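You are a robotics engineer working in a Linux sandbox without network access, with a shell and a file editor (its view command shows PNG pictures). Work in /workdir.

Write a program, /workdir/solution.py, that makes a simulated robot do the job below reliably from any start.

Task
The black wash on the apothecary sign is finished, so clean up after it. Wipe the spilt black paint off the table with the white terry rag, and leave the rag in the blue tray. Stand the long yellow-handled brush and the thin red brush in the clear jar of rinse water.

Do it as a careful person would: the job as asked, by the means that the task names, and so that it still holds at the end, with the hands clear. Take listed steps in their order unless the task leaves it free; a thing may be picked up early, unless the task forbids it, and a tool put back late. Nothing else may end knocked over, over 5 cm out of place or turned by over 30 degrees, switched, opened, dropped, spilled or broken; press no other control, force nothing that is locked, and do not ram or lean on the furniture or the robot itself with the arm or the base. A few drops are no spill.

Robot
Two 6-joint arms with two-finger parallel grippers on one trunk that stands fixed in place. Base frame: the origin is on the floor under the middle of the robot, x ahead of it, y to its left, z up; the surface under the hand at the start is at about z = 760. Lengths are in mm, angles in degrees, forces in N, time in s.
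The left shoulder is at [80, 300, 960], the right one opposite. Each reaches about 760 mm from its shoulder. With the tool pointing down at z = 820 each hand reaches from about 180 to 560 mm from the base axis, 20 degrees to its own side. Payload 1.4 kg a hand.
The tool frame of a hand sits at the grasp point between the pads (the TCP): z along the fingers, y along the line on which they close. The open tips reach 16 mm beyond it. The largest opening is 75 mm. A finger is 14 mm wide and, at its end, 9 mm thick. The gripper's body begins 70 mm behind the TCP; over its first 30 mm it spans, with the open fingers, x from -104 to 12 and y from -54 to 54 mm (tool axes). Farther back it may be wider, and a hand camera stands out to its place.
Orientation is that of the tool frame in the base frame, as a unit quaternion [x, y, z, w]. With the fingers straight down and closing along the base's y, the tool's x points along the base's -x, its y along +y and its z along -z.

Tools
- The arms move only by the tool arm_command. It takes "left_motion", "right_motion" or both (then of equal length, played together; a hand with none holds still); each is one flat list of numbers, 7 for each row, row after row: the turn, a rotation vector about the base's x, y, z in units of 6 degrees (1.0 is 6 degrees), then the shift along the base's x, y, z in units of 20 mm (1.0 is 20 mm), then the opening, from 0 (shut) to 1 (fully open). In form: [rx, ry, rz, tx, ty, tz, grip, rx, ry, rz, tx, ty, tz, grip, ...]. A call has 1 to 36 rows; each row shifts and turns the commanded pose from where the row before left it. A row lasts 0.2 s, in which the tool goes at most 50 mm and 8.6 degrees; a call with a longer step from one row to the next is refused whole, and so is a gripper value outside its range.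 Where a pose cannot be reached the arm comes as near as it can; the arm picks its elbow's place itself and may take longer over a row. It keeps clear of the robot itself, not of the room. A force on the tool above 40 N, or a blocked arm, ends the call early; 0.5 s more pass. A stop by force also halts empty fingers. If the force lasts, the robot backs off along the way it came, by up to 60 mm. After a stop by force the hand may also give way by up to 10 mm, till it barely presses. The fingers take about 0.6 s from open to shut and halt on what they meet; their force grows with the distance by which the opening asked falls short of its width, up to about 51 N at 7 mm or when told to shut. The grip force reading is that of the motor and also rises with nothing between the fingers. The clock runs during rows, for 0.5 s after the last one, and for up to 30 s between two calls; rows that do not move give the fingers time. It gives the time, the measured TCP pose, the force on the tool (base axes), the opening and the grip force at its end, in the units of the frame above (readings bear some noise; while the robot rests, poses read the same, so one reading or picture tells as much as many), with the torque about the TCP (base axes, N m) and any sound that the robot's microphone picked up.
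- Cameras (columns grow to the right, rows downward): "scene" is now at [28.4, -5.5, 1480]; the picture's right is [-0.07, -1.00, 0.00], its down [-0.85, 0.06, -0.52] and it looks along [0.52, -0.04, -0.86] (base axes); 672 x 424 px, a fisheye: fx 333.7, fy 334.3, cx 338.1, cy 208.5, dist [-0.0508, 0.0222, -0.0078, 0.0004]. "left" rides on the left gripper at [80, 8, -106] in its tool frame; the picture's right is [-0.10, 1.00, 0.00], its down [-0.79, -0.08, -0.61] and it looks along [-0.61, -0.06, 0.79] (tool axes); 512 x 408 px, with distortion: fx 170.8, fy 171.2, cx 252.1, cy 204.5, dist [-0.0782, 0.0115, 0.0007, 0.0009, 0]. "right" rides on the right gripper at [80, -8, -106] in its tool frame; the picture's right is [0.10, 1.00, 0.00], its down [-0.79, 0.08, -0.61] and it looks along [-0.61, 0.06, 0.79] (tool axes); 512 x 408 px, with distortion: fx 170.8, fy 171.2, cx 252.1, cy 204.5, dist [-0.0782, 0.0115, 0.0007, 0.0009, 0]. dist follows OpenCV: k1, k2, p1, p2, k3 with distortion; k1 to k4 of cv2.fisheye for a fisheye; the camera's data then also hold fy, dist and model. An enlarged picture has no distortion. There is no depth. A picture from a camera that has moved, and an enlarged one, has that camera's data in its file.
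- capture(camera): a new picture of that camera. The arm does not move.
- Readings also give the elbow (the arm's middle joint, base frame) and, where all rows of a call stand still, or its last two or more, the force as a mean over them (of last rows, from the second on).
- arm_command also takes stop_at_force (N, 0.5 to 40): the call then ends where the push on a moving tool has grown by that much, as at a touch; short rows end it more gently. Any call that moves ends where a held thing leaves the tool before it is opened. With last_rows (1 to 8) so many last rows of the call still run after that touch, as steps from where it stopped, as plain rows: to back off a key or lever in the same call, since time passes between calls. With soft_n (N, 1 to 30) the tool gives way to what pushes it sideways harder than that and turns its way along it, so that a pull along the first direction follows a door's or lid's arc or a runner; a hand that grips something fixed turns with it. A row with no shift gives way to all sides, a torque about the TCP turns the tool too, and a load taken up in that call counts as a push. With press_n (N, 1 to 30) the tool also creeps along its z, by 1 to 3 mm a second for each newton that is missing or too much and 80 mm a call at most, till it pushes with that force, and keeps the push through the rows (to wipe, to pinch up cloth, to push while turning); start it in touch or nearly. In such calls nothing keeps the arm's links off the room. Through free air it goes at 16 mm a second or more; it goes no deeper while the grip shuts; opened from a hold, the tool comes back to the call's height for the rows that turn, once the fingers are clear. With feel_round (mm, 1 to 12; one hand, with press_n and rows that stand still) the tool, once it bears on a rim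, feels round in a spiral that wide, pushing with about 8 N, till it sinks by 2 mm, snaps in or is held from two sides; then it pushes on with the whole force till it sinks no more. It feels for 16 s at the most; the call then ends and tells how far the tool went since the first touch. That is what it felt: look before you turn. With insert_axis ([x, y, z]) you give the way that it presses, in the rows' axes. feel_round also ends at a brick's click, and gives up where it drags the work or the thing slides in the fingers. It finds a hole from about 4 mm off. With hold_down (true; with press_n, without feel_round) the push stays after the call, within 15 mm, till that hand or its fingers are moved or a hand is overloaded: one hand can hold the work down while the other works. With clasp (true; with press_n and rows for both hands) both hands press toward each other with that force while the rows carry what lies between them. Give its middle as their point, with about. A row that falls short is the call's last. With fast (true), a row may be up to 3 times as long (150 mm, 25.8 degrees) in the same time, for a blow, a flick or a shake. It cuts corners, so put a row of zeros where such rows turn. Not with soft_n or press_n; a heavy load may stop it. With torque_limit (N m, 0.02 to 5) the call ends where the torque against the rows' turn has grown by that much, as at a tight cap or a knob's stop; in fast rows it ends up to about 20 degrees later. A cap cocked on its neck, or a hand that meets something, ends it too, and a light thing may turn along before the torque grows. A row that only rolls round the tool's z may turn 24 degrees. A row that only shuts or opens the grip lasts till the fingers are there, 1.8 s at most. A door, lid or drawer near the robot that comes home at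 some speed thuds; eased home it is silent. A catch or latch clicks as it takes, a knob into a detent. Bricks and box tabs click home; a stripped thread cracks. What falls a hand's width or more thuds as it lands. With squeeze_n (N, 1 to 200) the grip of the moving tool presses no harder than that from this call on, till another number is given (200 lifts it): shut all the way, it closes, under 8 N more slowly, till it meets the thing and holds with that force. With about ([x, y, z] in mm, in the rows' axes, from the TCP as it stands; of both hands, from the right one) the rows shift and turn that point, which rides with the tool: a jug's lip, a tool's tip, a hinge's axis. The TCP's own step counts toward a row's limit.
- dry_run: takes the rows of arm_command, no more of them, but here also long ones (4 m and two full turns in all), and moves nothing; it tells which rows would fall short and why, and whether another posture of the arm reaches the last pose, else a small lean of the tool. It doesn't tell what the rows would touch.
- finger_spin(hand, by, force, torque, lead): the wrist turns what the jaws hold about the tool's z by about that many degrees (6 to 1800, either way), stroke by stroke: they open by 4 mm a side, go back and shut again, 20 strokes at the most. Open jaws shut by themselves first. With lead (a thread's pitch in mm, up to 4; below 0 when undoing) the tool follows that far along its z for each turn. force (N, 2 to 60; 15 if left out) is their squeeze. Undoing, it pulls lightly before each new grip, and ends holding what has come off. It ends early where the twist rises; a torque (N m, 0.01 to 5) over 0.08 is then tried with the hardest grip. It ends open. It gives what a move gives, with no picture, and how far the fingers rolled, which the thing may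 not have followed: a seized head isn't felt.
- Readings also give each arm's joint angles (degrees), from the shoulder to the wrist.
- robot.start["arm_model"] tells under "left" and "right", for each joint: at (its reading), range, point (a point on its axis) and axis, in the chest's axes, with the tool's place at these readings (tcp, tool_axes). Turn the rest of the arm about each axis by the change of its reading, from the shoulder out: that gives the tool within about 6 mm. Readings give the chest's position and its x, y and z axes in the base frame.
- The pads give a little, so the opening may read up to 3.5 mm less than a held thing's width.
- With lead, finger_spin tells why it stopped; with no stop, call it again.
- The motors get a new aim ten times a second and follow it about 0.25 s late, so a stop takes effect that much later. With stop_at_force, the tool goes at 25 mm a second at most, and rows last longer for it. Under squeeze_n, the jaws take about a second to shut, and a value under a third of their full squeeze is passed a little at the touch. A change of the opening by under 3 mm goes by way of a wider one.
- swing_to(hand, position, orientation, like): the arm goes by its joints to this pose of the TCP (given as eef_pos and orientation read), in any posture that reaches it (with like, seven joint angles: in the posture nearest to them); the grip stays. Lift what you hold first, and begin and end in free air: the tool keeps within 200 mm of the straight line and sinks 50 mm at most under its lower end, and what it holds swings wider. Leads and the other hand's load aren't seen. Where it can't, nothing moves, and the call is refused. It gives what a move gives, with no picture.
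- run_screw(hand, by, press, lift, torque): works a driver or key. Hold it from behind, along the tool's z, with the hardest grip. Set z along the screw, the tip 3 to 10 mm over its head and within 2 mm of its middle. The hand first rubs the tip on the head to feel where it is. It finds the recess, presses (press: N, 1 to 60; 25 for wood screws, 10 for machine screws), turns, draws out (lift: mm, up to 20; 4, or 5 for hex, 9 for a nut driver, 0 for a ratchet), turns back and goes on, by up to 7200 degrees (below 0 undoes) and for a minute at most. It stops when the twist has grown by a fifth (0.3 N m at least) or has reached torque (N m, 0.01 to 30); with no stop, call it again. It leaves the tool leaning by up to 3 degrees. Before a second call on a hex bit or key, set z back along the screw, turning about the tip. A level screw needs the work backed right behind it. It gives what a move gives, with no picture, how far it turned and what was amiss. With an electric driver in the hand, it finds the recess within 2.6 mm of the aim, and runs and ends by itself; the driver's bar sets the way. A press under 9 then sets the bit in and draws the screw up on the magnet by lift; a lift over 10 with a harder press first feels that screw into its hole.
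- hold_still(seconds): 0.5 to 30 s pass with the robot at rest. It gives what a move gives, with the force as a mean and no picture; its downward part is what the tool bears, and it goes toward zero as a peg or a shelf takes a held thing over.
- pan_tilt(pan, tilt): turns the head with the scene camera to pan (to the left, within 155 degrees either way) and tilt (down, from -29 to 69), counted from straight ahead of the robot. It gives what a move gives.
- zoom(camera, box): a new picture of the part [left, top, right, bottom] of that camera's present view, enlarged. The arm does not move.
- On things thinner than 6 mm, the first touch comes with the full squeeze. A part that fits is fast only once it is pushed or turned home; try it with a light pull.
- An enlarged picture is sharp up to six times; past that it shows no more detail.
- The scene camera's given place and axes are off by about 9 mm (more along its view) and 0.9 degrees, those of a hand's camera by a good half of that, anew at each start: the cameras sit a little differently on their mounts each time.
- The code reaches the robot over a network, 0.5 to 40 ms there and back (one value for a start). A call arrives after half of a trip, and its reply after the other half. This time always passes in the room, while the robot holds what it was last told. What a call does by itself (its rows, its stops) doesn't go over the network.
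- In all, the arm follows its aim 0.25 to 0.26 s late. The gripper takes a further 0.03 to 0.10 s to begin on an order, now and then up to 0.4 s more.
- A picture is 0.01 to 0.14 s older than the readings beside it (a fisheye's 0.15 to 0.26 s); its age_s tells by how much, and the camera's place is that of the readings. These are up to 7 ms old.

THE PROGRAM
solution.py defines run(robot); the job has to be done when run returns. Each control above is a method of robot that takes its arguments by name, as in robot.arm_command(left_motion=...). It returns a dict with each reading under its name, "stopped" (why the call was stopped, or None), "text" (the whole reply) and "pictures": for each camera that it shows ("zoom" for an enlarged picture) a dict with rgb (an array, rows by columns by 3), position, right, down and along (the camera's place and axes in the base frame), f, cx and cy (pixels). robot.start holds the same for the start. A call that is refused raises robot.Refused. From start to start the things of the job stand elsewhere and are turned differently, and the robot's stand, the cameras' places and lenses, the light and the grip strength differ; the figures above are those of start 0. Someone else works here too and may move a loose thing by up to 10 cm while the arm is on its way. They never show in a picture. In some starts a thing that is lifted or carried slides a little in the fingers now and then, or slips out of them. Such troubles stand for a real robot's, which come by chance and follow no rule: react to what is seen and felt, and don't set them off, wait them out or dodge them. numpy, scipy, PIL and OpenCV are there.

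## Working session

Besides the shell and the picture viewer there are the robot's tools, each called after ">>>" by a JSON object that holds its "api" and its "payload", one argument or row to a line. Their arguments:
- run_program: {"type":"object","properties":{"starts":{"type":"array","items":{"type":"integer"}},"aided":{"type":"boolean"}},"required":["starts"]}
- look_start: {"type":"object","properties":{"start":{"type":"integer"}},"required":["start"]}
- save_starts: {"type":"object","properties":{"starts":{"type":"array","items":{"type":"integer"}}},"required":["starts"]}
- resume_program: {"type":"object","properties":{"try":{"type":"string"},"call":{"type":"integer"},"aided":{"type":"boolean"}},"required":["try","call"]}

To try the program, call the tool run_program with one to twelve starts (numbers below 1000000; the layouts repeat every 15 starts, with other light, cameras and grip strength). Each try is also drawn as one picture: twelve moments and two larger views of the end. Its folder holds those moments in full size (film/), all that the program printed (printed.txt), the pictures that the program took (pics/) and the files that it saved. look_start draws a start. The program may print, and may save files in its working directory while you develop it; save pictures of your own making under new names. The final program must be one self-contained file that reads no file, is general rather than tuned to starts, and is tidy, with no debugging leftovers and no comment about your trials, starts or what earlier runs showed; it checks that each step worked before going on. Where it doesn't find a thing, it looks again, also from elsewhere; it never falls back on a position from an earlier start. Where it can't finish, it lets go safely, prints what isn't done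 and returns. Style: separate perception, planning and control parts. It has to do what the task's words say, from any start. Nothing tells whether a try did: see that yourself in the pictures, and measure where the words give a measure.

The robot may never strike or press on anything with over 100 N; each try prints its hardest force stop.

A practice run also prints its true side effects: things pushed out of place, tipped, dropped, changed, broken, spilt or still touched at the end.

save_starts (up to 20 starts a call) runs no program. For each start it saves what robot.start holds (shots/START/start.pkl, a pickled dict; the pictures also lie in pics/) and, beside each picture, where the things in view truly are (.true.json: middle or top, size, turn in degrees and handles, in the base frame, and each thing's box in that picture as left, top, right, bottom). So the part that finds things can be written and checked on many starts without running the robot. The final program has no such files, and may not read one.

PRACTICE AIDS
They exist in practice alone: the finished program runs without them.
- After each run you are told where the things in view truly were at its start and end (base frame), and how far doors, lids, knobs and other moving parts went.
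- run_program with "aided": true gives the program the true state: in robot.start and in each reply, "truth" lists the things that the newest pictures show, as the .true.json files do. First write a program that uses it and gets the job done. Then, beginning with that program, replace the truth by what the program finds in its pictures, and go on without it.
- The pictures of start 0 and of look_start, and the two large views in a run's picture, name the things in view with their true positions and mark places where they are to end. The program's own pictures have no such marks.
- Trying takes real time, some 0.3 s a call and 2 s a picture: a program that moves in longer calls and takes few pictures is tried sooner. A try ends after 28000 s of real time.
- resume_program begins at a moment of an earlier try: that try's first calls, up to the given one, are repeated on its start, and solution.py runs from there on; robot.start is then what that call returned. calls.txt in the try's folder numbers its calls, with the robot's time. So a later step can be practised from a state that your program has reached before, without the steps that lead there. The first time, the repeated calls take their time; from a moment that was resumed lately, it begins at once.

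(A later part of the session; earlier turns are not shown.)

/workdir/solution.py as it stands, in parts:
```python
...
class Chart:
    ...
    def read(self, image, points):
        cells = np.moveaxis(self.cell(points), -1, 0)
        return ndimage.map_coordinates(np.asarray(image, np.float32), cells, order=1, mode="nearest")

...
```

```bash
cd /workdir && ls && cat build.sh && ./build.sh && wc -l solution.py parts/*.py && python -c "import ast;ast.parse(open('solution.py').read())"
```

```text
brief.sh
build.sh
dbg
dev.py
ed.py
exp
kin.py
mont.py
parts
parts_v1
parts_v2
pics
runs
shots
solution.py
start0
t1.py
t10.py
t11.py
t12.py
t13.py
t14.py
t15.py
t16.py
t17.py
t18.py
t19.py
t2.py
t20.py
t21.py
t22.py
t23.py
t24.py
t25.py
t26.py
t27.py
t28.py
t29.py
t3.py
t30.py
t31.py
t32.py
t33.py
t34.py
t35.py
t36.py
t37.py
t38.py
t39.py
t4.py
t40.py
t41.py
t5.py
t6.py
t7.py
t8.py
t9.py
tab.py
view
#!/bin/bash
cd /workdir
if [ "$1" = final ]; then cat parts/p*.py > solution.py; else cat parts/p*.py $1 dbg/log.py > solution.py; fi
python -c "import ast;ast.parse(open('solution.py').read())" && wc -l solution.py
1806 solution.py
  1806 solution.py
    17 parts/p0_head.py
   162 parts/p1_geometry.py
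   161 parts/p2a_pictures.py
   292 parts/p2b_finders.py
   122 parts/p2c_checks.py
   386 parts/p3_planning.py
   216 parts/p4_control.py
   371 parts/p5_job.py
  3533 total
```

```bash
cd /workdir && cat parts/p0_head.py parts/p1_geometry.py parts/p2a_pictures.py
```

```text
"""Clean up after the black wash: wipe the spill with the rag, leave the rag in the tray,
and stand both brushes, bristles down, in the jar of rinse water.

The parts are geometry, perception, planning, control and the job that ties them together.
Lengths are in mm and angles in degrees, in the robot's base frame.
"""
from collections import Counter, namedtuple
from dataclasses import dataclass
from functools import partial
from itertools import product

import cv2
import numpy as np
from scipy import ndimage
from scipy.optimize import least_squares
from scipy.spatial.transform import Rotation

# ======================================================================================
# Geometry: the things of the job, the arms' kinematics and the robot's shape
# ======================================================================================

TABLE_Z = 760.0
UP = np.array([0.0, 0.0, 1.0])

JAR_RADIUS, JAR_RIM_RADIUS, JAR_HEIGHT, JAR_FLOOR = 53.0, 47.0, 130.0, 5.0
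TRAY_HALF, TRAY_HEIGHT = np.array([90.0, 60.0]), 25.0

HANDS = ("left", "right")
SIDE = {"left": 1.0, "right": -1.0}
UPPER_ARM, FOREARM, FOREARM_BEND = 264.0, 252.24, 13.76
SHOULDER_OFFSET, WRIST_LINK, TOOL_LENGTH, TOOL_OFFSET = 20.0, 74.0, 166.3, 44.0
FINGER_TIP, FULL_OPENING = 16.0, 75.0
# Base, shoulder, elbow, wrist pitch, wrist yaw and roll; clear of the stretched and the folded-over poses.
JOINT_LOW = np.array([-140.0, -60.0, 20.0, -86.0, -80.0, -116.0])
JOINT_HIGH = np.array([140.0, 110.0, 168.0, 86.0, 80.0, 116.0])

Pose = namedtuple("Pose", "p R")


def unit(v):
    v = np.asarray(v, float)
    return v / np.maximum(np.linalg.norm(v, axis=-1, keepdims=True), 1e-12)


def dot(a, b):
    return np.sum(a * b, axis=-1)


def heading(degrees):
    """The level unit vector at that azimuth."""
    a = np.radians(degrees)
    return np.stack([np.cos(a), np.sin(a), np.zeros_like(a)], -1)


def azimuth(v):
    return np.degrees(np.arctan2(v[..., 1], v[..., 0]))


def turn(axis, degrees):
    """Rotation matrices about the axes by the angles."""
    return Rotation.from_rotvec(unit(axis) * np.radians(degrees)[..., None]).as_matrix()


def rotation_vector(R):
    return np.degrees(Rotation.from_matrix(R).as_rotvec())


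def apply(R, v):
    return np.einsum("...ij,...j->...i", R, v)


def on_table(xy, height=0.0):
    return np.array([xy[0], xy[1], TABLE_Z + height])


def shifted(pose, shift):
    return Pose(pose.p + shift, pose.R)


def combinations(*choices):
    """One array for each list of choices, which together run through all their combinations."""
    return [np.array(column, float) for column in zip(*product(*choices))]


def segment_distance(points, a, b):
    along = np.clip(dot(points - a, b - a) / max(dot(b - a, b - a), 1e-9), 0, 1)
    return np.linalg.norm(points - a - along[..., None] * (b - a), axis=-1)


def arm_base(hand):
    return np.array([60.0, 300.0 * SIDE[hand], 960.0])


def arm_chain(hand, q):
    """The tool's pose, the joints' places from shoulder to wrist, and the wrist's yaw axis."""
    q = np.asarray(q, float)
    out, across = heading(q[..., 0]), heading(q[..., 0] + 90)

    def in_plane(degrees):
        a = np.radians(degrees)[..., None]
        return out * np.sin(a) + UP * np.cos(a)

    shoulder = arm_base(hand) + SHOULDER_OFFSET * out
    elbow = shoulder + UPPER_ARM * in_plane(q[..., 1])
    pitch = elbow + FOREARM * in_plane(q[..., 1] + q[..., 2] - FOREARM_BEND)
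    link = in_plane(q[..., 1:4].sum(-1))
    wrist = pitch + WRIST_LINK * link
    yaw, roll = np.radians(q[..., 4:5]), np.radians(q[..., 5:6])
    z = link * np.cos(yaw) + across * np.sin(yaw)
    y0 = across * np.cos(yaw) - link * np.sin(yaw)
    x0 = np.cross(y0, z)
    x = x0 * np.cos(roll) + y0 * np.sin(roll)
    pose = Pose(wrist + TOOL_LENGTH * z + TOOL_OFFSET * x, np.stack([x, np.cross(z, x), z], -1))
    return pose, (shoulder, elbow, pitch, wrist), x0


def forward(hand, q):
    return arm_chain(hand, q)[0]


def inverse(hand, pose, stretch=False):
    """Joint angles for the poses; NaN where out of reach, unless the arm is to stretch toward them."""
    x, z = pose.R[..., 0], pose.R[..., 2]
    wrist = pose.p - TOOL_LENGTH * z - TOOL_OFFSET * x - arm_base(hand)
    base = azimuth(wrist)
    out, across = heading(base), heading(base + 90)
    yaw = np.arcsin(np.clip(dot(z, across), -1, 1))
    total = np.arctan2(dot(z, out), z[..., 2] + 0 * base) % (2 * np.pi)
    link = out * np.sin(total)[..., None] + UP * np.cos(total)[..., None]
    y0 = across * np.cos(yaw)[..., None] - link * np.sin(yaw)[..., None]
    roll = np.arctan2(dot(x, y0), dot(x, np.cross(y0, z)))
    a = dot(wrist, out) - SHOULDER_OFFSET - WRIST_LINK * np.sin(total)
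    b = wrist[..., 2] - WRIST_LINK * np.cos(total)
    c = (a * a + b * b - UPPER_ARM ** 2 - FOREARM ** 2) / (2 * UPPER_ARM * FOREARM)
    bend = np.arccos(np.clip(c, -1, 1))
    if not stretch:
        bend = np.where(np.abs(c) <= 1, bend, np.nan)
    shoulder = np.arctan2(a, b) - np.arctan2(FOREARM * np.sin(bend), UPPER_ARM + FOREARM * np.cos(bend))
    elbow = bend + np.radians(FOREARM_BEND)
    return np.degrees(np.stack([np.radians(base), shoulder, elbow, total - shoulder - elbow, yaw, roll], -1))


def joint_margin(q):
    """Degrees left to the nearest joint limit; far below zero where out of reach."""
    return np.nan_to_num(np.minimum(q - JOINT_LOW, JOINT_HIGH - q), nan=-99.0).min(-1)


FINGER_BALLS = 11


def hand_balls(hand, opening):
    """Balls (x, y, z, radius) in the tool frame that cover the hand; the fingers and their gap come first."""
    half = opening / 2
    finger = [(0, half + 3, 9, 7), (-7, half + 4, -6, 13), (-13, half + 5, -27, 20), (-42, half + 5, -40, 22)]
    gap = [(0, y, 9, 7) for y in (-half / 2, 0, half / 2)]
    body = [(x, y, -72, 25) for x in (-10, -48, -84) for y in (-32, 32)]
    camera = [(80, 8 * SIDE[hand], -113, 20), (48, 8 * SIDE[hand], -118, 11), (22, 8 * SIDE[hand], -118, 11)]
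    motor = [(-44, 0, -115, 33), (-44, 0, -166, 42)]
    fingers = [(x, side * y, z, r) for x, y, z, r in finger for side in (1, -1)]
    return np.array(fingers + gap + body + camera + motor, float)


def place_balls(pose, balls):
    return pose.p[..., None, :] + np.einsum("...ij,kj->...ki", pose.R, balls[:, :3]), balls[:, 3]


def arm_balls(hand, q, opening, load=None):
    """Centres and radii of balls that cover the hand, the arm and, last, the load (tool-frame balls)."""
    pose, (shoulder, elbow, pitch, wrist), yaw_axis = arm_chain(hand, q)
    links = [(wrist - 62 * yaw_axis, 42.0), (0.5 * (wrist + pitch) - 40 * yaw_axis, 40.0)]
    links += [(pitch + t * (elbow - pitch), 46.0 + 14 * t) for t in np.linspace(0, 1, 7)]
    links += [(elbow + t * (shoulder - elbow), 52.0) for t in np.linspace(0.2, 1, 5)]
    parts = [place_balls(pose, hand_balls(hand, opening)),
             (np.stack([centre for centre, _ in links], -2), np.array([radius for _, radius in links]))]
    if load is not None:
        parts.append(place_balls(pose, load))
    return np.concatenate([c for c, _ in parts], -2), np.concatenate([r for _, r in parts])


# ======================================================================================
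# Perception: pictures, and flat charts of them, in colours relative to the bare table
# ======================================================================================

def ramp(value, low, high):
    """0 at low, 1 at high, straight in between."""
    return np.clip((value - low) / (high - low), 0, 1)


def blur(image, sigma):
    return cv2.GaussianBlur(np.asarray(image, np.float32), (0, 0), sigma)


def disc(radius):
    n = 2 * int(round(radius)) + 1
    return cv2.getStructuringElement(cv2.MORPH_ELLIPSE, (n, n))


class Camera:
    """A camera's place and lens."""

    def __init__(self, data, offset):
        self.eye = np.array(data["position"], float) + offset
        self.axes = np.array([data["right"], data["down"], data["along"]], float)
        self.focal = np.array([data["f"], data.get("fy", data["f"])], float)
        self.centre = np.array([data["cx"], data["cy"]], float)
        self.fisheye = data.get("model") == "fisheye"
        self.dist = np.array(data.get("dist", np.zeros(5)), float)
        self.size = np.array(data["rgb"].shape[1::-1])

    def depth(self, points):
        return (points - self.eye) @ self.axes[2]

    def project(self, points):
        local = (points - self.eye) @ self.axes.T
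        xy = local[..., :2] / np.maximum(local[..., 2:], 1e-3)
        r2 = np.maximum(dot(xy, xy), 1e-12)[..., None]
        if self.fisheye:
            angle = np.arctan(np.sqrt(r2))
            xy = xy * angle * np.polyval(np.r_[self.dist[::-1], 1], angle ** 2) / np.sqrt(r2)
        elif self.dist.any():
            k1, k2, p1, p2, k3 = self.dist
            r2, (x, y) = np.minimum(r2, 9.0), np.moveaxis(np.clip(xy, -3, 3), -1, 0)
            skew = np.stack([2 * p1 * x * y + 2 * p2 * x * x, 2 * p2 * x * y + 2 * p1 * y * y], -1) + r2 * [p2, p1]
            xy = xy * np.polyval([k3, k2, k1, 1], r2) + skew
        return np.clip(xy * self.focal + self.centre, -5000, 5000)


class Picture(Camera):
    """A picture as shade, redness and blueness against the bare table (all logarithmic).

    seen is False where the robot hides the view; hide() and hide_balls() mark such parts.
    """

    def __init__(self, data, offset=0.0):
        super().__init__(data, offset)
        self.rgb = data["rgb"]
        self.seen = np.ones(self.rgb.shape[:2], np.uint8)
        self.colour = None

    def hide(self, corners, border):
        outline = cv2.convexHull(self.project(corners).astype(np.int32))
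        cv2.fillConvexPoly(self.seen, outline, 0)
        cv2.polylines(self.seen, [outline], True, 0, 2 * border)

    def hide_balls(self, centres, radii):
        for centre, radius in zip(centres, radii):
            if self.depth(centre) > 2 * radius:
                side = unit(np.cross(centre - self.eye, self.axes[1]))
                ring = heading(np.arange(0, 360, 30.0))[:, :2] @ [side, np.cross(side, unit(centre - self.eye))]
                self.hide(centre + radius * ring, 1)

    def table_colour(self):
        """The bare table's colour at each pixel: a smooth surface through the plain, cool grey parts."""
        height, width = self.seen.shape
        small = cv2.resize(self.rgb, (width // 6, height // 6), interpolation=cv2.INTER_AREA)
        log = np.log(small.astype(np.float32) + 4)
        rough = cv2.morphologyEx(log[..., 1], cv2.MORPH_GRADIENT, disc(1))
        seen = cv2.resize(self.seen, log.shape[1::-1], interpolation=cv2.INTER_NEAREST) > 0
        red, blue = log[..., 0] - log[..., 1], log[..., 2] - log[..., 1]
        plain = seen & (rough < 0.06) & (small[..., 1] > 60) & (small[..., 1] < 250) & (np.abs(red + 0.04) < 0.14)
        plain &= (blue - red > -0.05) & (blue - red < 0.4)
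        if plain.sum() < 40:
            return np.full(self.rgb.shape, 150.0, np.float32)
        v, u = np.meshgrid(*[np.linspace(-1, 1, n) for n in plain.shape], indexing="ij")
        terms = np.stack([np.ones_like(u), u, v, u * u, u * v, v * v, u ** 3, u * u * v, u * v * v, v ** 3], -1)
        stiffness = np.diag([0, 2, 2, 3, 3, 3, 6, 6, 6, 6]) * 1e-3
        A, values = terms[plain], log[plain]
        weights = np.zeros((A.shape[1], 3))
        weights[0] = np.median(values, axis=0)
        for tolerance in (3.0, 2.0, 1.5, 1.0, 1.0, 1.0):
            off = values - A @ weights
            miss = (off[:, 1] / 0.07) ** 2 + ((off[:, 2] - off[:, 0]) / 0.025) ** 2
            w = 1 / (1 + miss / tolerance ** 2) ** 2
            w /= w.sum()
            weights = np.linalg.solve(A.T @ (A * w[:, None]) + stiffness, A.T @ (values * w[:, None]))
        return np.exp(cv2.resize((terms @ weights).astype(np.float32), (width, height))) - 4

    def relative_colour(self):
        if self.colour is None:
            log = np.log((self.rgb.astype(np.float32) / self.table_colour() + 0.1) / 1.1)
            self.colour = np.stack([log.mean(-1), log[..., 0] - log[..., 1], log[..., 2] - log[..., 1]], -1)
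        return self.colour

    def sample(self, points):
        """Colour and visibility on a grid of points in space."""
        uv = self.project(points).astype(np.float32)
        colour = cv2.remap(self.relative_colour(), uv, None, cv2.INTER_LINEAR, borderMode=cv2.BORDER_REPLICATE)
        return colour, (cv2.remap(self.seen, uv, None, cv2.INTER_NEAREST) > 0) & (self.depth(points) > 1)


class Chart:
    """What the pictures show of a rectangle in space; rows run along the first axis, columns along the second."""

    def __init__(self, pictures, middle, half, step, axes=((1, 0, 0), (0, 1, 0))):
        self.pictures, self.step, self.axes = pictures, step, np.array(axes, float)
        half = np.broadcast_to(np.asarray(half, float), 2)
        self.corner = np.asarray(middle, float) - half @ self.axes
        self.points = self.place(np.moveaxis(np.indices((2 * half / step).astype(int) + 1), 0, -1))
        colour, self.seen = np.zeros(self.points.shape, np.float32), np.zeros(self.points.shape[:2], bool)
        for picture in pictures:
            values, seen = picture.sample(self.points)
            colour[seen & ~self.seen] = values[seen & ~self.seen]
            self.seen |= seen
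        self.shade, self.red, self.blue = (np.ascontiguousarray(colour[..., i]) for i in range(3))
        self.warmth = self.red - self.blue

    def place(self, cells):
        return self.corner + (np.asarray(cells) * self.step) @ self.axes

    def cell(self, points):
        return (points - self.corner) @ self.axes.T / self.step

    def read(self, image, points):
        cells = np.moveaxis(self.cell(points), -1, 0)
        return ndimage.map_coordinates(np.asarray(image, np.float32), cells, order=1, mode="nearest")

    def near(self, points, mm):
        marked = np.zeros(self.seen.shape, bool)
        cells = np.round(self.cell(np.reshape(points, (-1, 3)))).astype(int)
        marked[tuple(cells[((cells >= 0) & (cells < marked.shape)).all(1)].T)] = True
        return marked.any() & (ndimage.distance_transform_edt(~marked) * self.step <= mm)

    def smooth(self, image, mm):
        return blur(image, mm / self.step)

    def morph(self, image, operation, mm):
        return cv2.morphologyEx(np.asarray(image, np.float32), operation, disc(mm / self.step))

    def patches(self, mask, least_area):
        """The mask's connected parts that cover at least so many square millimetres."""
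        labels, count = ndimage.label(mask)
        areas = np.bincount(labels.ravel(), minlength=count + 1) * self.step ** 2
        return [labels == i for i in range(1, count + 1) if areas[i] >= least_area]

    def bare(self):
        """Where the table shows, lit or in soft shadow."""
        shade, warmth, red = (self.smooth(c, 1.5) for c in (self.shade, self.warmth, self.red))
        return self.seen & (shade > -0.42) & (shade < 0.2) & (np.abs(warmth) < 0.085) & (np.abs(red) < 0.07)
```

>>> {"api": "run_program", "payload": {
  "starts": [28,29,33,36,42,45,53,46,47,49,52,54],
  "aided": true
}}

```text
start 28: the program ran to its end; ended at 298 s after 195 calls; force stops 0; side effects: none; picture: runs/021_start28/film.png
truly, at the start (base frame, mm): terry rag middle [657.0, 30.0, 769.0]; sorting tray top [323.0, -186.0, 762.0], turned 87.0 degrees; flat paint brush middle [588.0, -396.0, 767.0], turned 63.0 degrees; water jar middle [480.0, -310.0, 825.0], turned -90.0 degrees; detail brush middle [426.0, 15.0, 763.0], turned -157.0 degrees; sorting tray middle [323.0, -186.0, 772.0], turned 90.0 degrees; tube cap middle [548.0, 342.0, 784.0], turned 93.0 degrees; tube cap middle [553.0, 445.0, 784.0], turned 87.0 degrees; lamp black paint tube middle [631.0, 346.0, 773.0], turned 93.0 degrees; tube cap middle [543.0, 513.0, 784.0], turned 92.0 degrees; tube cap middle [627.0, -425.0, 784.0], turned 92.0 degrees; antique gold paint tube middle [636.0, 440.0, 773.0], turned 87.0 degrees; copper paint tube middle [626.0, 517.0, 773.0], turned 92.0 degrees; pearl grey paint tube middle [710.0, -423.0, 773.0], turned 92.0 degrees; tube cap middle [548.0, 600.0, 784.0], turned 90.0 degrees; apothecary sign middle [736.0, -211.0, 766.0], turned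 -90.0 degrees
truly, at the end (base frame, mm): terry rag middle [328.0, -192.0, 778.0]; sorting tray top [323.0, -186.0, 762.0], turned 87.0 degrees; flat paint brush middle [527.0, -308.0, 908.0], turned 174.0 degrees; water jar middle [480.0, -310.0, 825.0], turned -90.0 degrees; detail brush middle [507.0, -321.0, 850.0], turned -166.0 degrees
truly, parts that move: dryer dial turns from 0 (shut) to 120 (open) degrees: 0 at the start, 0 to 0 on the way, 0 at the end
Looking again: the fingers missed the red brush
All done.
clock 297.8 calls 195

start 29: the program ran to its end; ended at 219 s after 138 calls; force stops 0; side effects: none; picture: runs/021_start29/film.png
truly, at the start (base frame, mm): terry rag middle [657.0, 80.0, 769.0]; sorting tray top [325.0, -87.0, 762.0], turned 54.0 degrees; flat paint brush middle [588.0, -346.0, 767.0], turned 63.0 degrees; water jar middle [480.0, -260.0, 825.0], turned -90.0 degrees; detail brush middle [472.0, 192.0, 763.0], turned 74.0 degrees; sorting tray middle [325.0, -87.0, 772.0], turned 57.0 degrees; tube cap middle [627.0, -375.0, 784.0], turned 92.0 degrees; lamp black paint tube middle [631.0, 396.0, 773.0], turned 93.0 degrees; tube cap middle [553.0, 495.0, 784.0], turned 87.0 degrees; antique gold paint tube middle [636.0, 490.0, 773.0], turned 87.0 degrees; tube cap middle [543.0, 563.0, 784.0], turned 92.0 degrees; pearl grey paint tube middle [710.0, -373.0, 773.0], turned 92.0 degrees; copper paint tube middle [626.0, 567.0, 773.0], turned 92.0 degrees; apothecary sign middle [736.0, -161.0, 766.0], turned -90.0 degrees; tube cap middle [548.0, 650.0, 784.0], turned 90.0 degrees; felt sheet middle [761.0, -167.0, 761.0]
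truly, at the end (base frame, mm): terry rag middle [320.0, -99.0, 781.0]; sorting tray top [325.0, -87.0, 762.0], turned 54.0 degrees; flat paint brush middle [527.0, -251.0, 907.0], turned -177.0 degrees; water jar middle [480.0, -260.0, 825.0], turned -90.0 degrees; detail brush middle [510.0, -263.0, 852.0], turned -164.0 degrees
truly, parts that move: dryer dial turns from 0 (shut) to 120 (open) degrees: 0 at the start, 0 to 0 on the way, 0 at the end
All done.
clock 218.4 calls 138

start 33: the program ran to its end; ended at 357 s after 246 calls; force stops 0; side effects: none; picture: runs/021_start33/film.png
truly, at the start (base frame, mm): terry rag middle [408.0, 521.0, 769.0]; sorting tray top [330.0, 125.0, 762.0], turned 122.0 degrees; flat paint brush middle [661.0, 171.0, 767.0], turned 108.0 degrees; water jar middle [559.0, 41.0, 825.0], turned -38.0 degrees; detail brush middle [238.0, 433.0, 763.0], turned -126.0 degrees; sorting tray middle [330.0, 125.0, 772.0], turned 125.0 degrees; apothecary sign middle [634.0, 407.0, 766.0], turned -45.0 degrees; felt sheet middle [656.0, 420.0, 761.0]; tube cap middle [708.0, 178.0, 784.0], turned 137.0 degrees; paint palette middle [481.0, 640.0, 766.0], turned -45.0 degrees; pearl grey paint tube middle [766.0, 238.0, 773.0], turned 137.0 degrees; lattice medallion middle [654.0, 649.0, 762.0], turned -45.0 degrees
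truly, at the end (base frame, mm): terry rag middle [340.0, 113.0, 783.0]; flat paint brush middle [594.0, 11.0, 905.0], turned 132.0 degrees; water jar middle [559.0, 41.0, 825.0], turned -38.0 degrees; detail brush middle [572.0, 19.0, 849.0], turned 128.0 degrees; tube cap middle [111.0, 665.0, 784.0], turned 138.0 degrees; tube cap middle [41.0, 741.0, 784.0], turned 132.0 degrees; lamp black paint tube middle [166.0, 726.0, 773.0], turned 138.0 degrees; antique gold paint tube middle [103.0, 796.0, 773.0], turned 132.0 degrees; tube cap middle [-14.0, 782.0, 784.0], turned 137.0 degrees; copper paint tube middle [42.0, 843.0, 773.0], turned 137.0 degrees; tube cap middle [-72.0, 847.0, 784.0], turned 135.0 degrees; olive green paint tube middle [-14.0, 906.0, 773.0], turned 135.0 degrees; felt scrap middle [427.0, 761.0, 772.0]; paint palette middle [481.0, 640.0, 766.0], turned -45.0 degrees
Looking again: the tray has moved
Looking again: the fingers missed the red brush
All done.
clock 356.3 calls 246

start 36: the program ran to its end; ended at 271 s after 170 calls; force stops 0; side effects: none; picture: runs/021_start36/film.png
truly, at the start (base frame, mm): terry rag middle [607.0, 130.0, 769.0]; sorting tray top [250.0, -188.0, 762.0], turned -94.0 degrees; flat paint brush middle [538.0, -296.0, 767.0], turned 63.0 degrees; water jar middle [430.0, -210.0, 825.0], turned -90.0 degrees; detail brush middle [303.0, 241.0, 763.0], turned 50.0 degrees; sorting tray middle [250.0, -188.0, 772.0], turned -91.0 degrees; tube cap middle [498.0, 442.0, 784.0], turned 93.0 degrees; lamp black paint tube middle [581.0, 446.0, 773.0], turned 93.0 degrees; tube cap middle [503.0, 545.0, 784.0], turned 87.0 degrees; tube cap middle [577.0, -325.0, 784.0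], turned 92.0 degrees; antique gold paint tube middle [586.0, 540.0, 773.0], turned 87.0 degrees; tube cap middle [493.0, 613.0, 784.0], turned 92.0 degrees; pearl grey paint tube middle [660.0, -323.0, 773.0], turned 92.0 degrees; copper paint tube middle [576.0, 617.0, 773.0], turned 92.0 degrees; paint palette middle [743.0, 162.0, 766.0], turned -90.0 degrees; felt scrap middle [790.0, 287.0, 772.0]
truly, at the end (base frame, mm): terry rag middle [236.0, -169.0, 780.0]; sorting tray top [250.0, -188.0, 762.0], turned -94.0 degrees; flat paint brush middle [477.0, -201.0, 907.0], turned -174.0 degrees; water jar middle [430.0, -210.0, 825.0], turned -90.0 degrees; detail brush middle [443.0, -234.0, 850.0], turned 107.0 degrees; tube cap middle [493.0, 613.0, 784.0], turned 92.0 degrees; tube cap middle [503.0, 545.0, 784.0], turned 87.0 degrees; tube cap middle [498.0, 700.0, 784.0], turned 90.0 degrees
Looking again: the fingers missed the red brush
All done.
clock 271.0 calls 170

start 42: the program ran to its end; ended at 325 s after 211 calls; force stops 0; side effects: none; picture: runs/021_start42/film.png
truly, at the start (base frame, mm): terry rag middle [657.0, 80.0, 769.0]; sorting tray top [340.0, -160.0, 762.0], turned -93.0 degrees; flat paint brush middle [588.0, -346.0, 767.0], turned 63.0 degrees; water jar middle [480.0, -260.0, 825.0], turned -90.0 degrees; detail brush middle [470.0, 277.0, 763.0], turned 17.0 degrees; sorting tray middle [340.0, -160.0, 772.0], turned -90.0 degrees; tube cap middle [627.0, -375.0, 784.0], turned 92.0 degrees; lamp black paint tube middle [631.0, 396.0, 773.0], turned 93.0 degrees; tube cap middle [553.0, 495.0, 784.0], turned 87.0 degrees; antique gold paint tube middle [636.0, 490.0, 773.0], turned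 87.0 degrees; tube cap middle [543.0, 563.0, 784.0], turned 92.0 degrees; pearl grey paint tube middle [710.0, -373.0, 773.0], turned 92.0 degrees; copper paint tube middle [626.0, 567.0, 773.0], turned 92.0 degrees; apothecary sign middle [736.0, -161.0, 766.0], turned -90.0 degrees; tube cap middle [548.0, 650.0, 784.0], turned 90.0 degrees; felt sheet middle [761.0, -167.0, 761.0]
truly, at the end (base frame, mm): terry rag middle [326.0, -172.0, 778.0]; sorting tray top [340.0, -160.0, 762.0], turned -93.0 degrees; flat paint brush middle [524.0, -246.0, 905.0], turned -165.0 degrees; water jar middle [480.0, -260.0, 825.0], turned -90.0 degrees; detail brush middle [507.0, -264.0, 850.0], turned -179.0 degrees
truly, parts that move: dryer dial turns from 0 (shut) to 120 (open) degrees: 0 at the start, 0 to 0 on the way, 0 at the end
Looking again: the red brush has moved
All done.
clock 324.4 calls 211

start 45: the program ran to its end; ended at 234 s after 150 calls; force stops 0; side effects: none; picture: runs/021_start45/film.png
truly, at the start (base frame, mm): terry rag middle [607.0, 130.0, 769.0]; sorting tray top [278.0, -61.0, 762.0], turned -169.0 degrees; flat paint brush middle [538.0, -296.0, 767.0], turned 63.0 degrees; water jar middle [353.0, -240.0, 825.0], turned -42.0 degrees; detail brush middle [387.0, 251.0, 763.0], turned -78.0 degrees; tube cap middle [577.0, -325.0, 784.0], turned 92.0 degrees; pearl grey paint tube middle [660.0, -323.0, 773.0], turned 92.0 degrees; tube cap middle [498.0, 442.0, 784.0], turned 93.0 degrees; lamp black paint tube middle [581.0, 446.0, 773.0], turned 93.0 degrees; apothecary sign middle [686.0, -111.0, 766.0], turned -90.0 degrees; tube cap middle [503.0, 545.0, 784.0], turned 87.0 degrees;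 felt sheet middle [711.0, -117.0, 761.0]; antique gold paint tube middle [586.0, 540.0, 773.0], turned 87.0 degrees; dragonfly middle [800.0, -301.0, 762.0], turned -89.0 degrees; sorting tray middle [278.0, -61.0, 772.0], turned -166.0 degrees; tube cap middle [493.0, 613.0, 784.0], turned 92.0 degrees
truly, at the end (base frame, mm): terry rag middle [291.0, -50.0, 777.0]; sorting tray top [278.0, -61.0, 762.0], turned -169.0 degrees; flat paint brush middle [395.0, -211.0, 907.0], turned -151.0 degrees; water jar middle [356.0, -239.0, 825.0], turned -40.0 degrees; detail brush middle [382.0, -232.0, 850.0], turned -150.0 degrees; tube cap middle [493.0, 613.0, 784.0], turned 92.0 degrees; tube cap middle [503.0, 545.0, 784.0], turned 87.0 degrees; tube cap middle [498.0, 700.0, 784.0], turned 90.0 degrees; tube cap middle [498.0, 442.0, 784.0], turned 93.0 degrees
All done.
clock 234.0 calls 150

start 53: the program ran to its end; ended at 263 s after 172 calls; force stops 0; side effects: none; picture: runs/021_start53/film.png
truly, at the start (base frame, mm): terry rag middle [657.0, 80.0, 769.0]; sorting tray top [334.0, -43.0, 762.0], turned -8.0 degrees; flat paint brush middle [588.0, -346.0, 767.0], turned 63.0 degrees; water jar middle [480.0, -260.0, 825.0], turned -90.0 degrees; detail brush middle [479.0, 218.0, 763.0], turned 138.0 degrees; tube cap middle [627.0, -375.0, 784.0], turned 92.0 degrees; lamp black paint tube middle [631.0, 396.0, 773.0], turned 93.0 degrees; tube cap middle [553.0, 495.0, 784.0], turned 87.0 degrees; sorting tray middle [334.0, -43.0, 772.0], turned -5.0 degrees; antique gold paint tube middle [636.0, 490.0, 773.0], turned 87.0 degrees; tube cap middle [543.0, 563.0, 784.0], turned 92.0 degrees; pearl grey paint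 tube middle [710.0, -373.0, 773.0], turned 92.0 degrees; copper paint tube middle [626.0, 567.0, 773.0], turned 92.0 degrees; apothecary sign middle [736.0, -161.0, 766.0], turned -90.0 degrees; tube cap middle [548.0, 650.0, 784.0], turned 90.0 degrees; felt sheet middle [761.0, -167.0, 761.0]
truly, at the end (base frame, mm): terry rag middle [301.0, -20.0, 782.0]; sorting tray top [334.0, -43.0, 762.0], turned -8.0 degrees; flat paint brush middle [519.0, -234.0, 906.0], turned -156.0 degrees; water jar middle [480.0, -260.0, 825.0], turned -90.0 degrees; detail brush middle [505.0, -250.0, 850.0], turned -152.0 degrees
truly, parts that move: dryer dial turns from 0 (shut) to 120 (open) degrees: 0 at the start, 0 to 0 on the way, 0 at the end
Looking again: the fingers missed the red brush
All done.
clock 262.1 calls 172

start 46: the program ran to its end; ended at 268 s after 170 calls; force stops 0; side effects: none; picture: runs/021_start46/film.png
truly, at the start (base frame, mm): terry rag middle [657.0, 130.0, 769.0]; sorting tray top [346.0, -37.0, 762.0], turned 100.0 degrees; flat paint brush middle [588.0, -296.0, 767.0], turned 63.0 degrees; water jar middle [436.0, -308.0, 825.0], turned -92.0 degrees; detail brush middle [362.0, 163.0, 763.0], turned 148.0 degrees; tube cap middle [548.0, 442.0, 784.0], turned 93.0 degrees; lamp black paint tube middle [631.0, 446.0, 773.0], turned 93.0 degrees; sorting tray middle [346.0, -37.0, 772.0], turned 103.0 degrees; tube cap middle [553.0, 545.0, 784.0], turned 87.0 degrees; tube cap middle [627.0, -325.0, 784.0], turned 92.0 degrees; antique gold paint tube middle [636.0, 540.0, 773.0], turned 87.0 degrees; tube cap middle [543.0, 613.0, 784.0], turned 92.0 degrees; copper paint tube middle [626.0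, 617.0, 773.0], turned 92.0 degrees; pearl grey paint tube middle [710.0, -323.0, 773.0], turned 92.0 degrees; paint palette middle [793.0, 162.0, 766.0], turned -90.0 degrees; tube cap middle [548.0, 700.0, 784.0], turned 90.0 degrees
truly, at the end (base frame, mm): terry rag middle [364.0, -24.0, 784.0]; sorting tray top [346.0, -37.0, 762.0], turned 100.0 degrees; flat paint brush middle [481.0, -315.0, 905.0], turned 176.0 degrees; water jar middle [436.0, -307.0, 825.0], turned -91.0 degrees; detail brush middle [441.0, -282.0, 850.0], turned -115.0 degrees
truly, parts that move: dryer dial turns from 0 (shut) to 120 (open) degrees: 0 at the start, 0 to 0 on the way, 0 at the end
Looking again: the yellow brush slipped out of the right hand
All done.
clock 267.9 calls 170

start 47: the program ran to its end; ended at 297 s after 192 calls; force stops 0; side effects: none; picture: runs/021_start47/film.png
truly, at the start (base frame, mm): terry rag middle [607.0, 130.0, 769.0]; sorting tray top [290.0, -84.0, 762.0], turned 86.0 degrees; flat paint brush middle [538.0, -296.0, 767.0], turned 63.0 degrees; water jar middle [430.0, -210.0, 825.0], turned -90.0 degrees; detail brush middle [333.0, 161.0, 763.0], turned -46.0 degrees; tube cap middle [498.0, 442.0, 784.0], turned 93.0 degrees; sorting tray middle [290.0, -84.0, 772.0], turned 89.0 degrees; lamp black paint tube middle [581.0, 446.0, 773.0], turned 93.0 degrees; tube cap middle [503.0, 545.0, 784.0], turned 87.0 degrees; tube cap middle [577.0, -325.0, 784.0], turned 92.0 degrees; antique gold paint tube middle [586.0, 540.0, 773.0], turned 87.0 degrees; tube cap middle [493.0, 613.0, 784.0], turned 92.0 degrees; pearl grey paint tube middle [660.0, -323.0, 773.0], turned 92.0 degrees; copper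 paint tube middle [576.0, 617.0, 773.0], turned 92.0 degrees; paint palette middle [743.0, 162.0, 766.0], turned -90.0 degrees; felt scrap middle [790.0, 287.0, 772.0]
truly, at the end (base frame, mm): terry rag middle [281.0, -86.0, 783.0]; sorting tray top [290.0, -84.0, 762.0], turned 86.0 degrees; flat paint brush middle [462.0, -178.0, 905.0], turned -137.0 degrees; water jar middle [430.0, -210.0, 825.0], turned -90.0 degrees; detail brush middle [457.0, -206.0, 851.0], turned -167.0 degrees
truly, parts that move: dryer dial turns from 0 (shut) to 120 (open) degrees: 0 at the start, 0 to 0 on the way, 0 at the end
Looking again: the jar has moved
All done.
clock 296.4 calls 192

start 49: the program ran to its end; ended at 241 s after 153 calls; force stops 0; side effects: none; picture: runs/021_start49/film.png
truly, at the start (base frame, mm): terry rag middle [607.0, 230.0, 769.0]; sorting tray top [293.0, -51.0, 762.0], turned -29.0 degrees; flat paint brush middle [538.0, -196.0, 767.0], turned 63.0 degrees; water jar middle [372.0, -231.0, 825.0], turned 63.0 degrees; detail brush middle [305.0, 203.0, 763.0], turned 88.0 degrees; tube cap middle [577.0, -225.0, 784.0], turned 92.0 degrees; pearl grey paint tube middle [660.0, -223.0, 773.0], turned 92.0 degrees; tube cap middle [498.0, 542.0, 784.0], turned 93.0 degrees; lamp black paint tube middle [581.0, 546.0, 773.0], turned 93.0 degrees; dragonfly middle [800.0, -201.0, 762.0], turned -89.0 degrees; sorting tray middle [293.0, -51.0, 772.0], turned -26.0 degrees; apothecary sign middle [686.0, -11.0, 766.0], turned -90.0 degrees; tube cap middle [503.0, 645.0, 784.0], turned 87.0 degrees; paint palette middle [743.0, 262.0, 766.0], turned -90.0 degrees; felt sheet middle [711.0, -17.0, 761.0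]; antique gold paint tube middle [586.0, 640.0, 773.0], turned 87.0 degrees
truly, at the end (base frame, mm): terry rag middle [270.0, -37.0, 785.0]; sorting tray top [293.0, -51.0, 762.0], turned -29.0 degrees; flat paint brush middle [362.0, -275.0, 905.0], turned 76.0 degrees; water jar middle [372.0, -231.0, 825.0], turned 63.0 degrees; detail brush middle [385.0, -236.0, 845.0], turned 98.0 degrees
truly, parts that move: dryer dial turns from 0 (shut) to 120 (open) degrees: 0 at the start, 0 to 0 on the way, 0 at the end
All done.
clock 240.9 calls 153

start 52: the program ran to its end; ended at 230 s after 151 calls; force stops 0; side effects: none; picture: runs/021_start52/film.png
truly, at the start (base frame, mm): terry rag middle [657.0, 80.0, 769.0]; sorting tray top [326.0, -97.0, 762.0], turned 176.0 degrees; flat paint brush middle [588.0, -346.0, 767.0], turned 63.0 degrees; water jar middle [371.0, -266.0, 825.0], turned 7.0 degrees; detail brush middle [495.0, 200.0, 763.0], turned 98.0 degrees; tube cap middle [627.0, -375.0, 784.0], turned 92.0 degrees; pearl grey paint tube middle [710.0, -373.0, 773.0], turned 92.0 degrees; lamp black paint tube middle [631.0, 396.0, 773.0], turned 93.0 degrees; tube cap middle [553.0, 495.0, 784.0], turned 87.0 degrees; sorting tray middle [326.0, -97.0, 772.0], turned 179.0 degrees; apothecary sign middle [736.0, -161.0, 766.0], turned -90.0 degrees; tube cap middle [543.0, 563.0, 784.0], turned 92.0 degrees; antique gold paint tube middle [636.0, 490.0, 773.0], turned 87.0 degrees; felt sheet middle [761.0, -167.0, 761.0]; copper paint tube middle [626.0, 567.0, 773.0], turned 92.0 degrees; dragonfly middle [850.0, -351.0, 762.0], turned -89.0 degrees
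truly, at the end (base frame, mm): terry rag middle [333.0, -88.0, 781.0]; sorting tray top [326.0, -97.0, 762.0], turned 176.0 degrees; flat paint brush middle [417.0, -262.0, 905.0], turned -177.0 degrees; water jar middle [371.0, -266.0, 825.0], turned 7.0 degrees; detail brush middle [372.0, -277.0, 841.0], turned 48.0 degrees
truly, parts that move: dryer dial turns from 0 (shut) to 120 (open) degrees: 0 at the start, 0 to 0 on the way, 0 at the end
All done.
clock 229.9 calls 151

start 54: the program ran to its end; ended at 230 s after 143 calls; force stops 0; side effects: none; picture: runs/021_start54/film.png
truly, at the start (base frame, mm): terry rag middle [607.0, 130.0, 769.0]; sorting tray top [266.0, -242.0, 762.0], turned 92.0 degrees; flat paint brush middle [538.0, -296.0, 767.0], turned 63.0 degrees; water jar middle [430.0, -210.0, 825.0], turned -90.0 degrees; detail brush middle [291.0, 155.0, 763.0], turned 151.0 degrees; sorting tray middle [266.0, -242.0, 772.0], turned 95.0 degrees; tube cap middle [498.0, 442.0, 784.0], turned 93.0 degrees; lamp black paint tube middle [581.0, 446.0, 773.0], turned 93.0 degrees; tube cap middle [503.0, 545.0, 784.0], turned 87.0 degrees; tube cap middle [577.0, -325.0, 784.0], turned 92.0 degrees; antique gold paint tube middle [586.0, 540.0, 773.0], turned 87.0 degrees; tube cap middle [493.0, 613.0, 784.0], turned 92.0 degrees; pearl grey paint tube middle [660.0, -323.0, 773.0], turned 92.0 degrees; copper paint tube middle [576.0, 617.0, 773.0], turned 92.0 degrees; paint palette middle [743.0, 162.0, 766.0], turned -90.0 degrees; felt scrap middle [790.0, 287.0, 772.0]
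truly, at the end (base frame, mm): terry rag middle [263.0, -272.0, 785.0]; sorting tray top [266.0, -242.0, 762.0], turned 92.0 degrees; flat paint brush middle [470.0, -187.0, 905.0], turned -156.0 degrees; water jar middle [430.0, -210.0, 825.0], turned -90.0 degrees; detail brush middle [440.0, -214.0, 840.0], turned -155.0 degrees; sorting tray middle [266.0, -242.0, 772.0], turned 95.0 degrees; tube cap middle [493.0, 613.0, 784.0], turned 92.0 degrees
All done.
clock 229.4 calls 143
```

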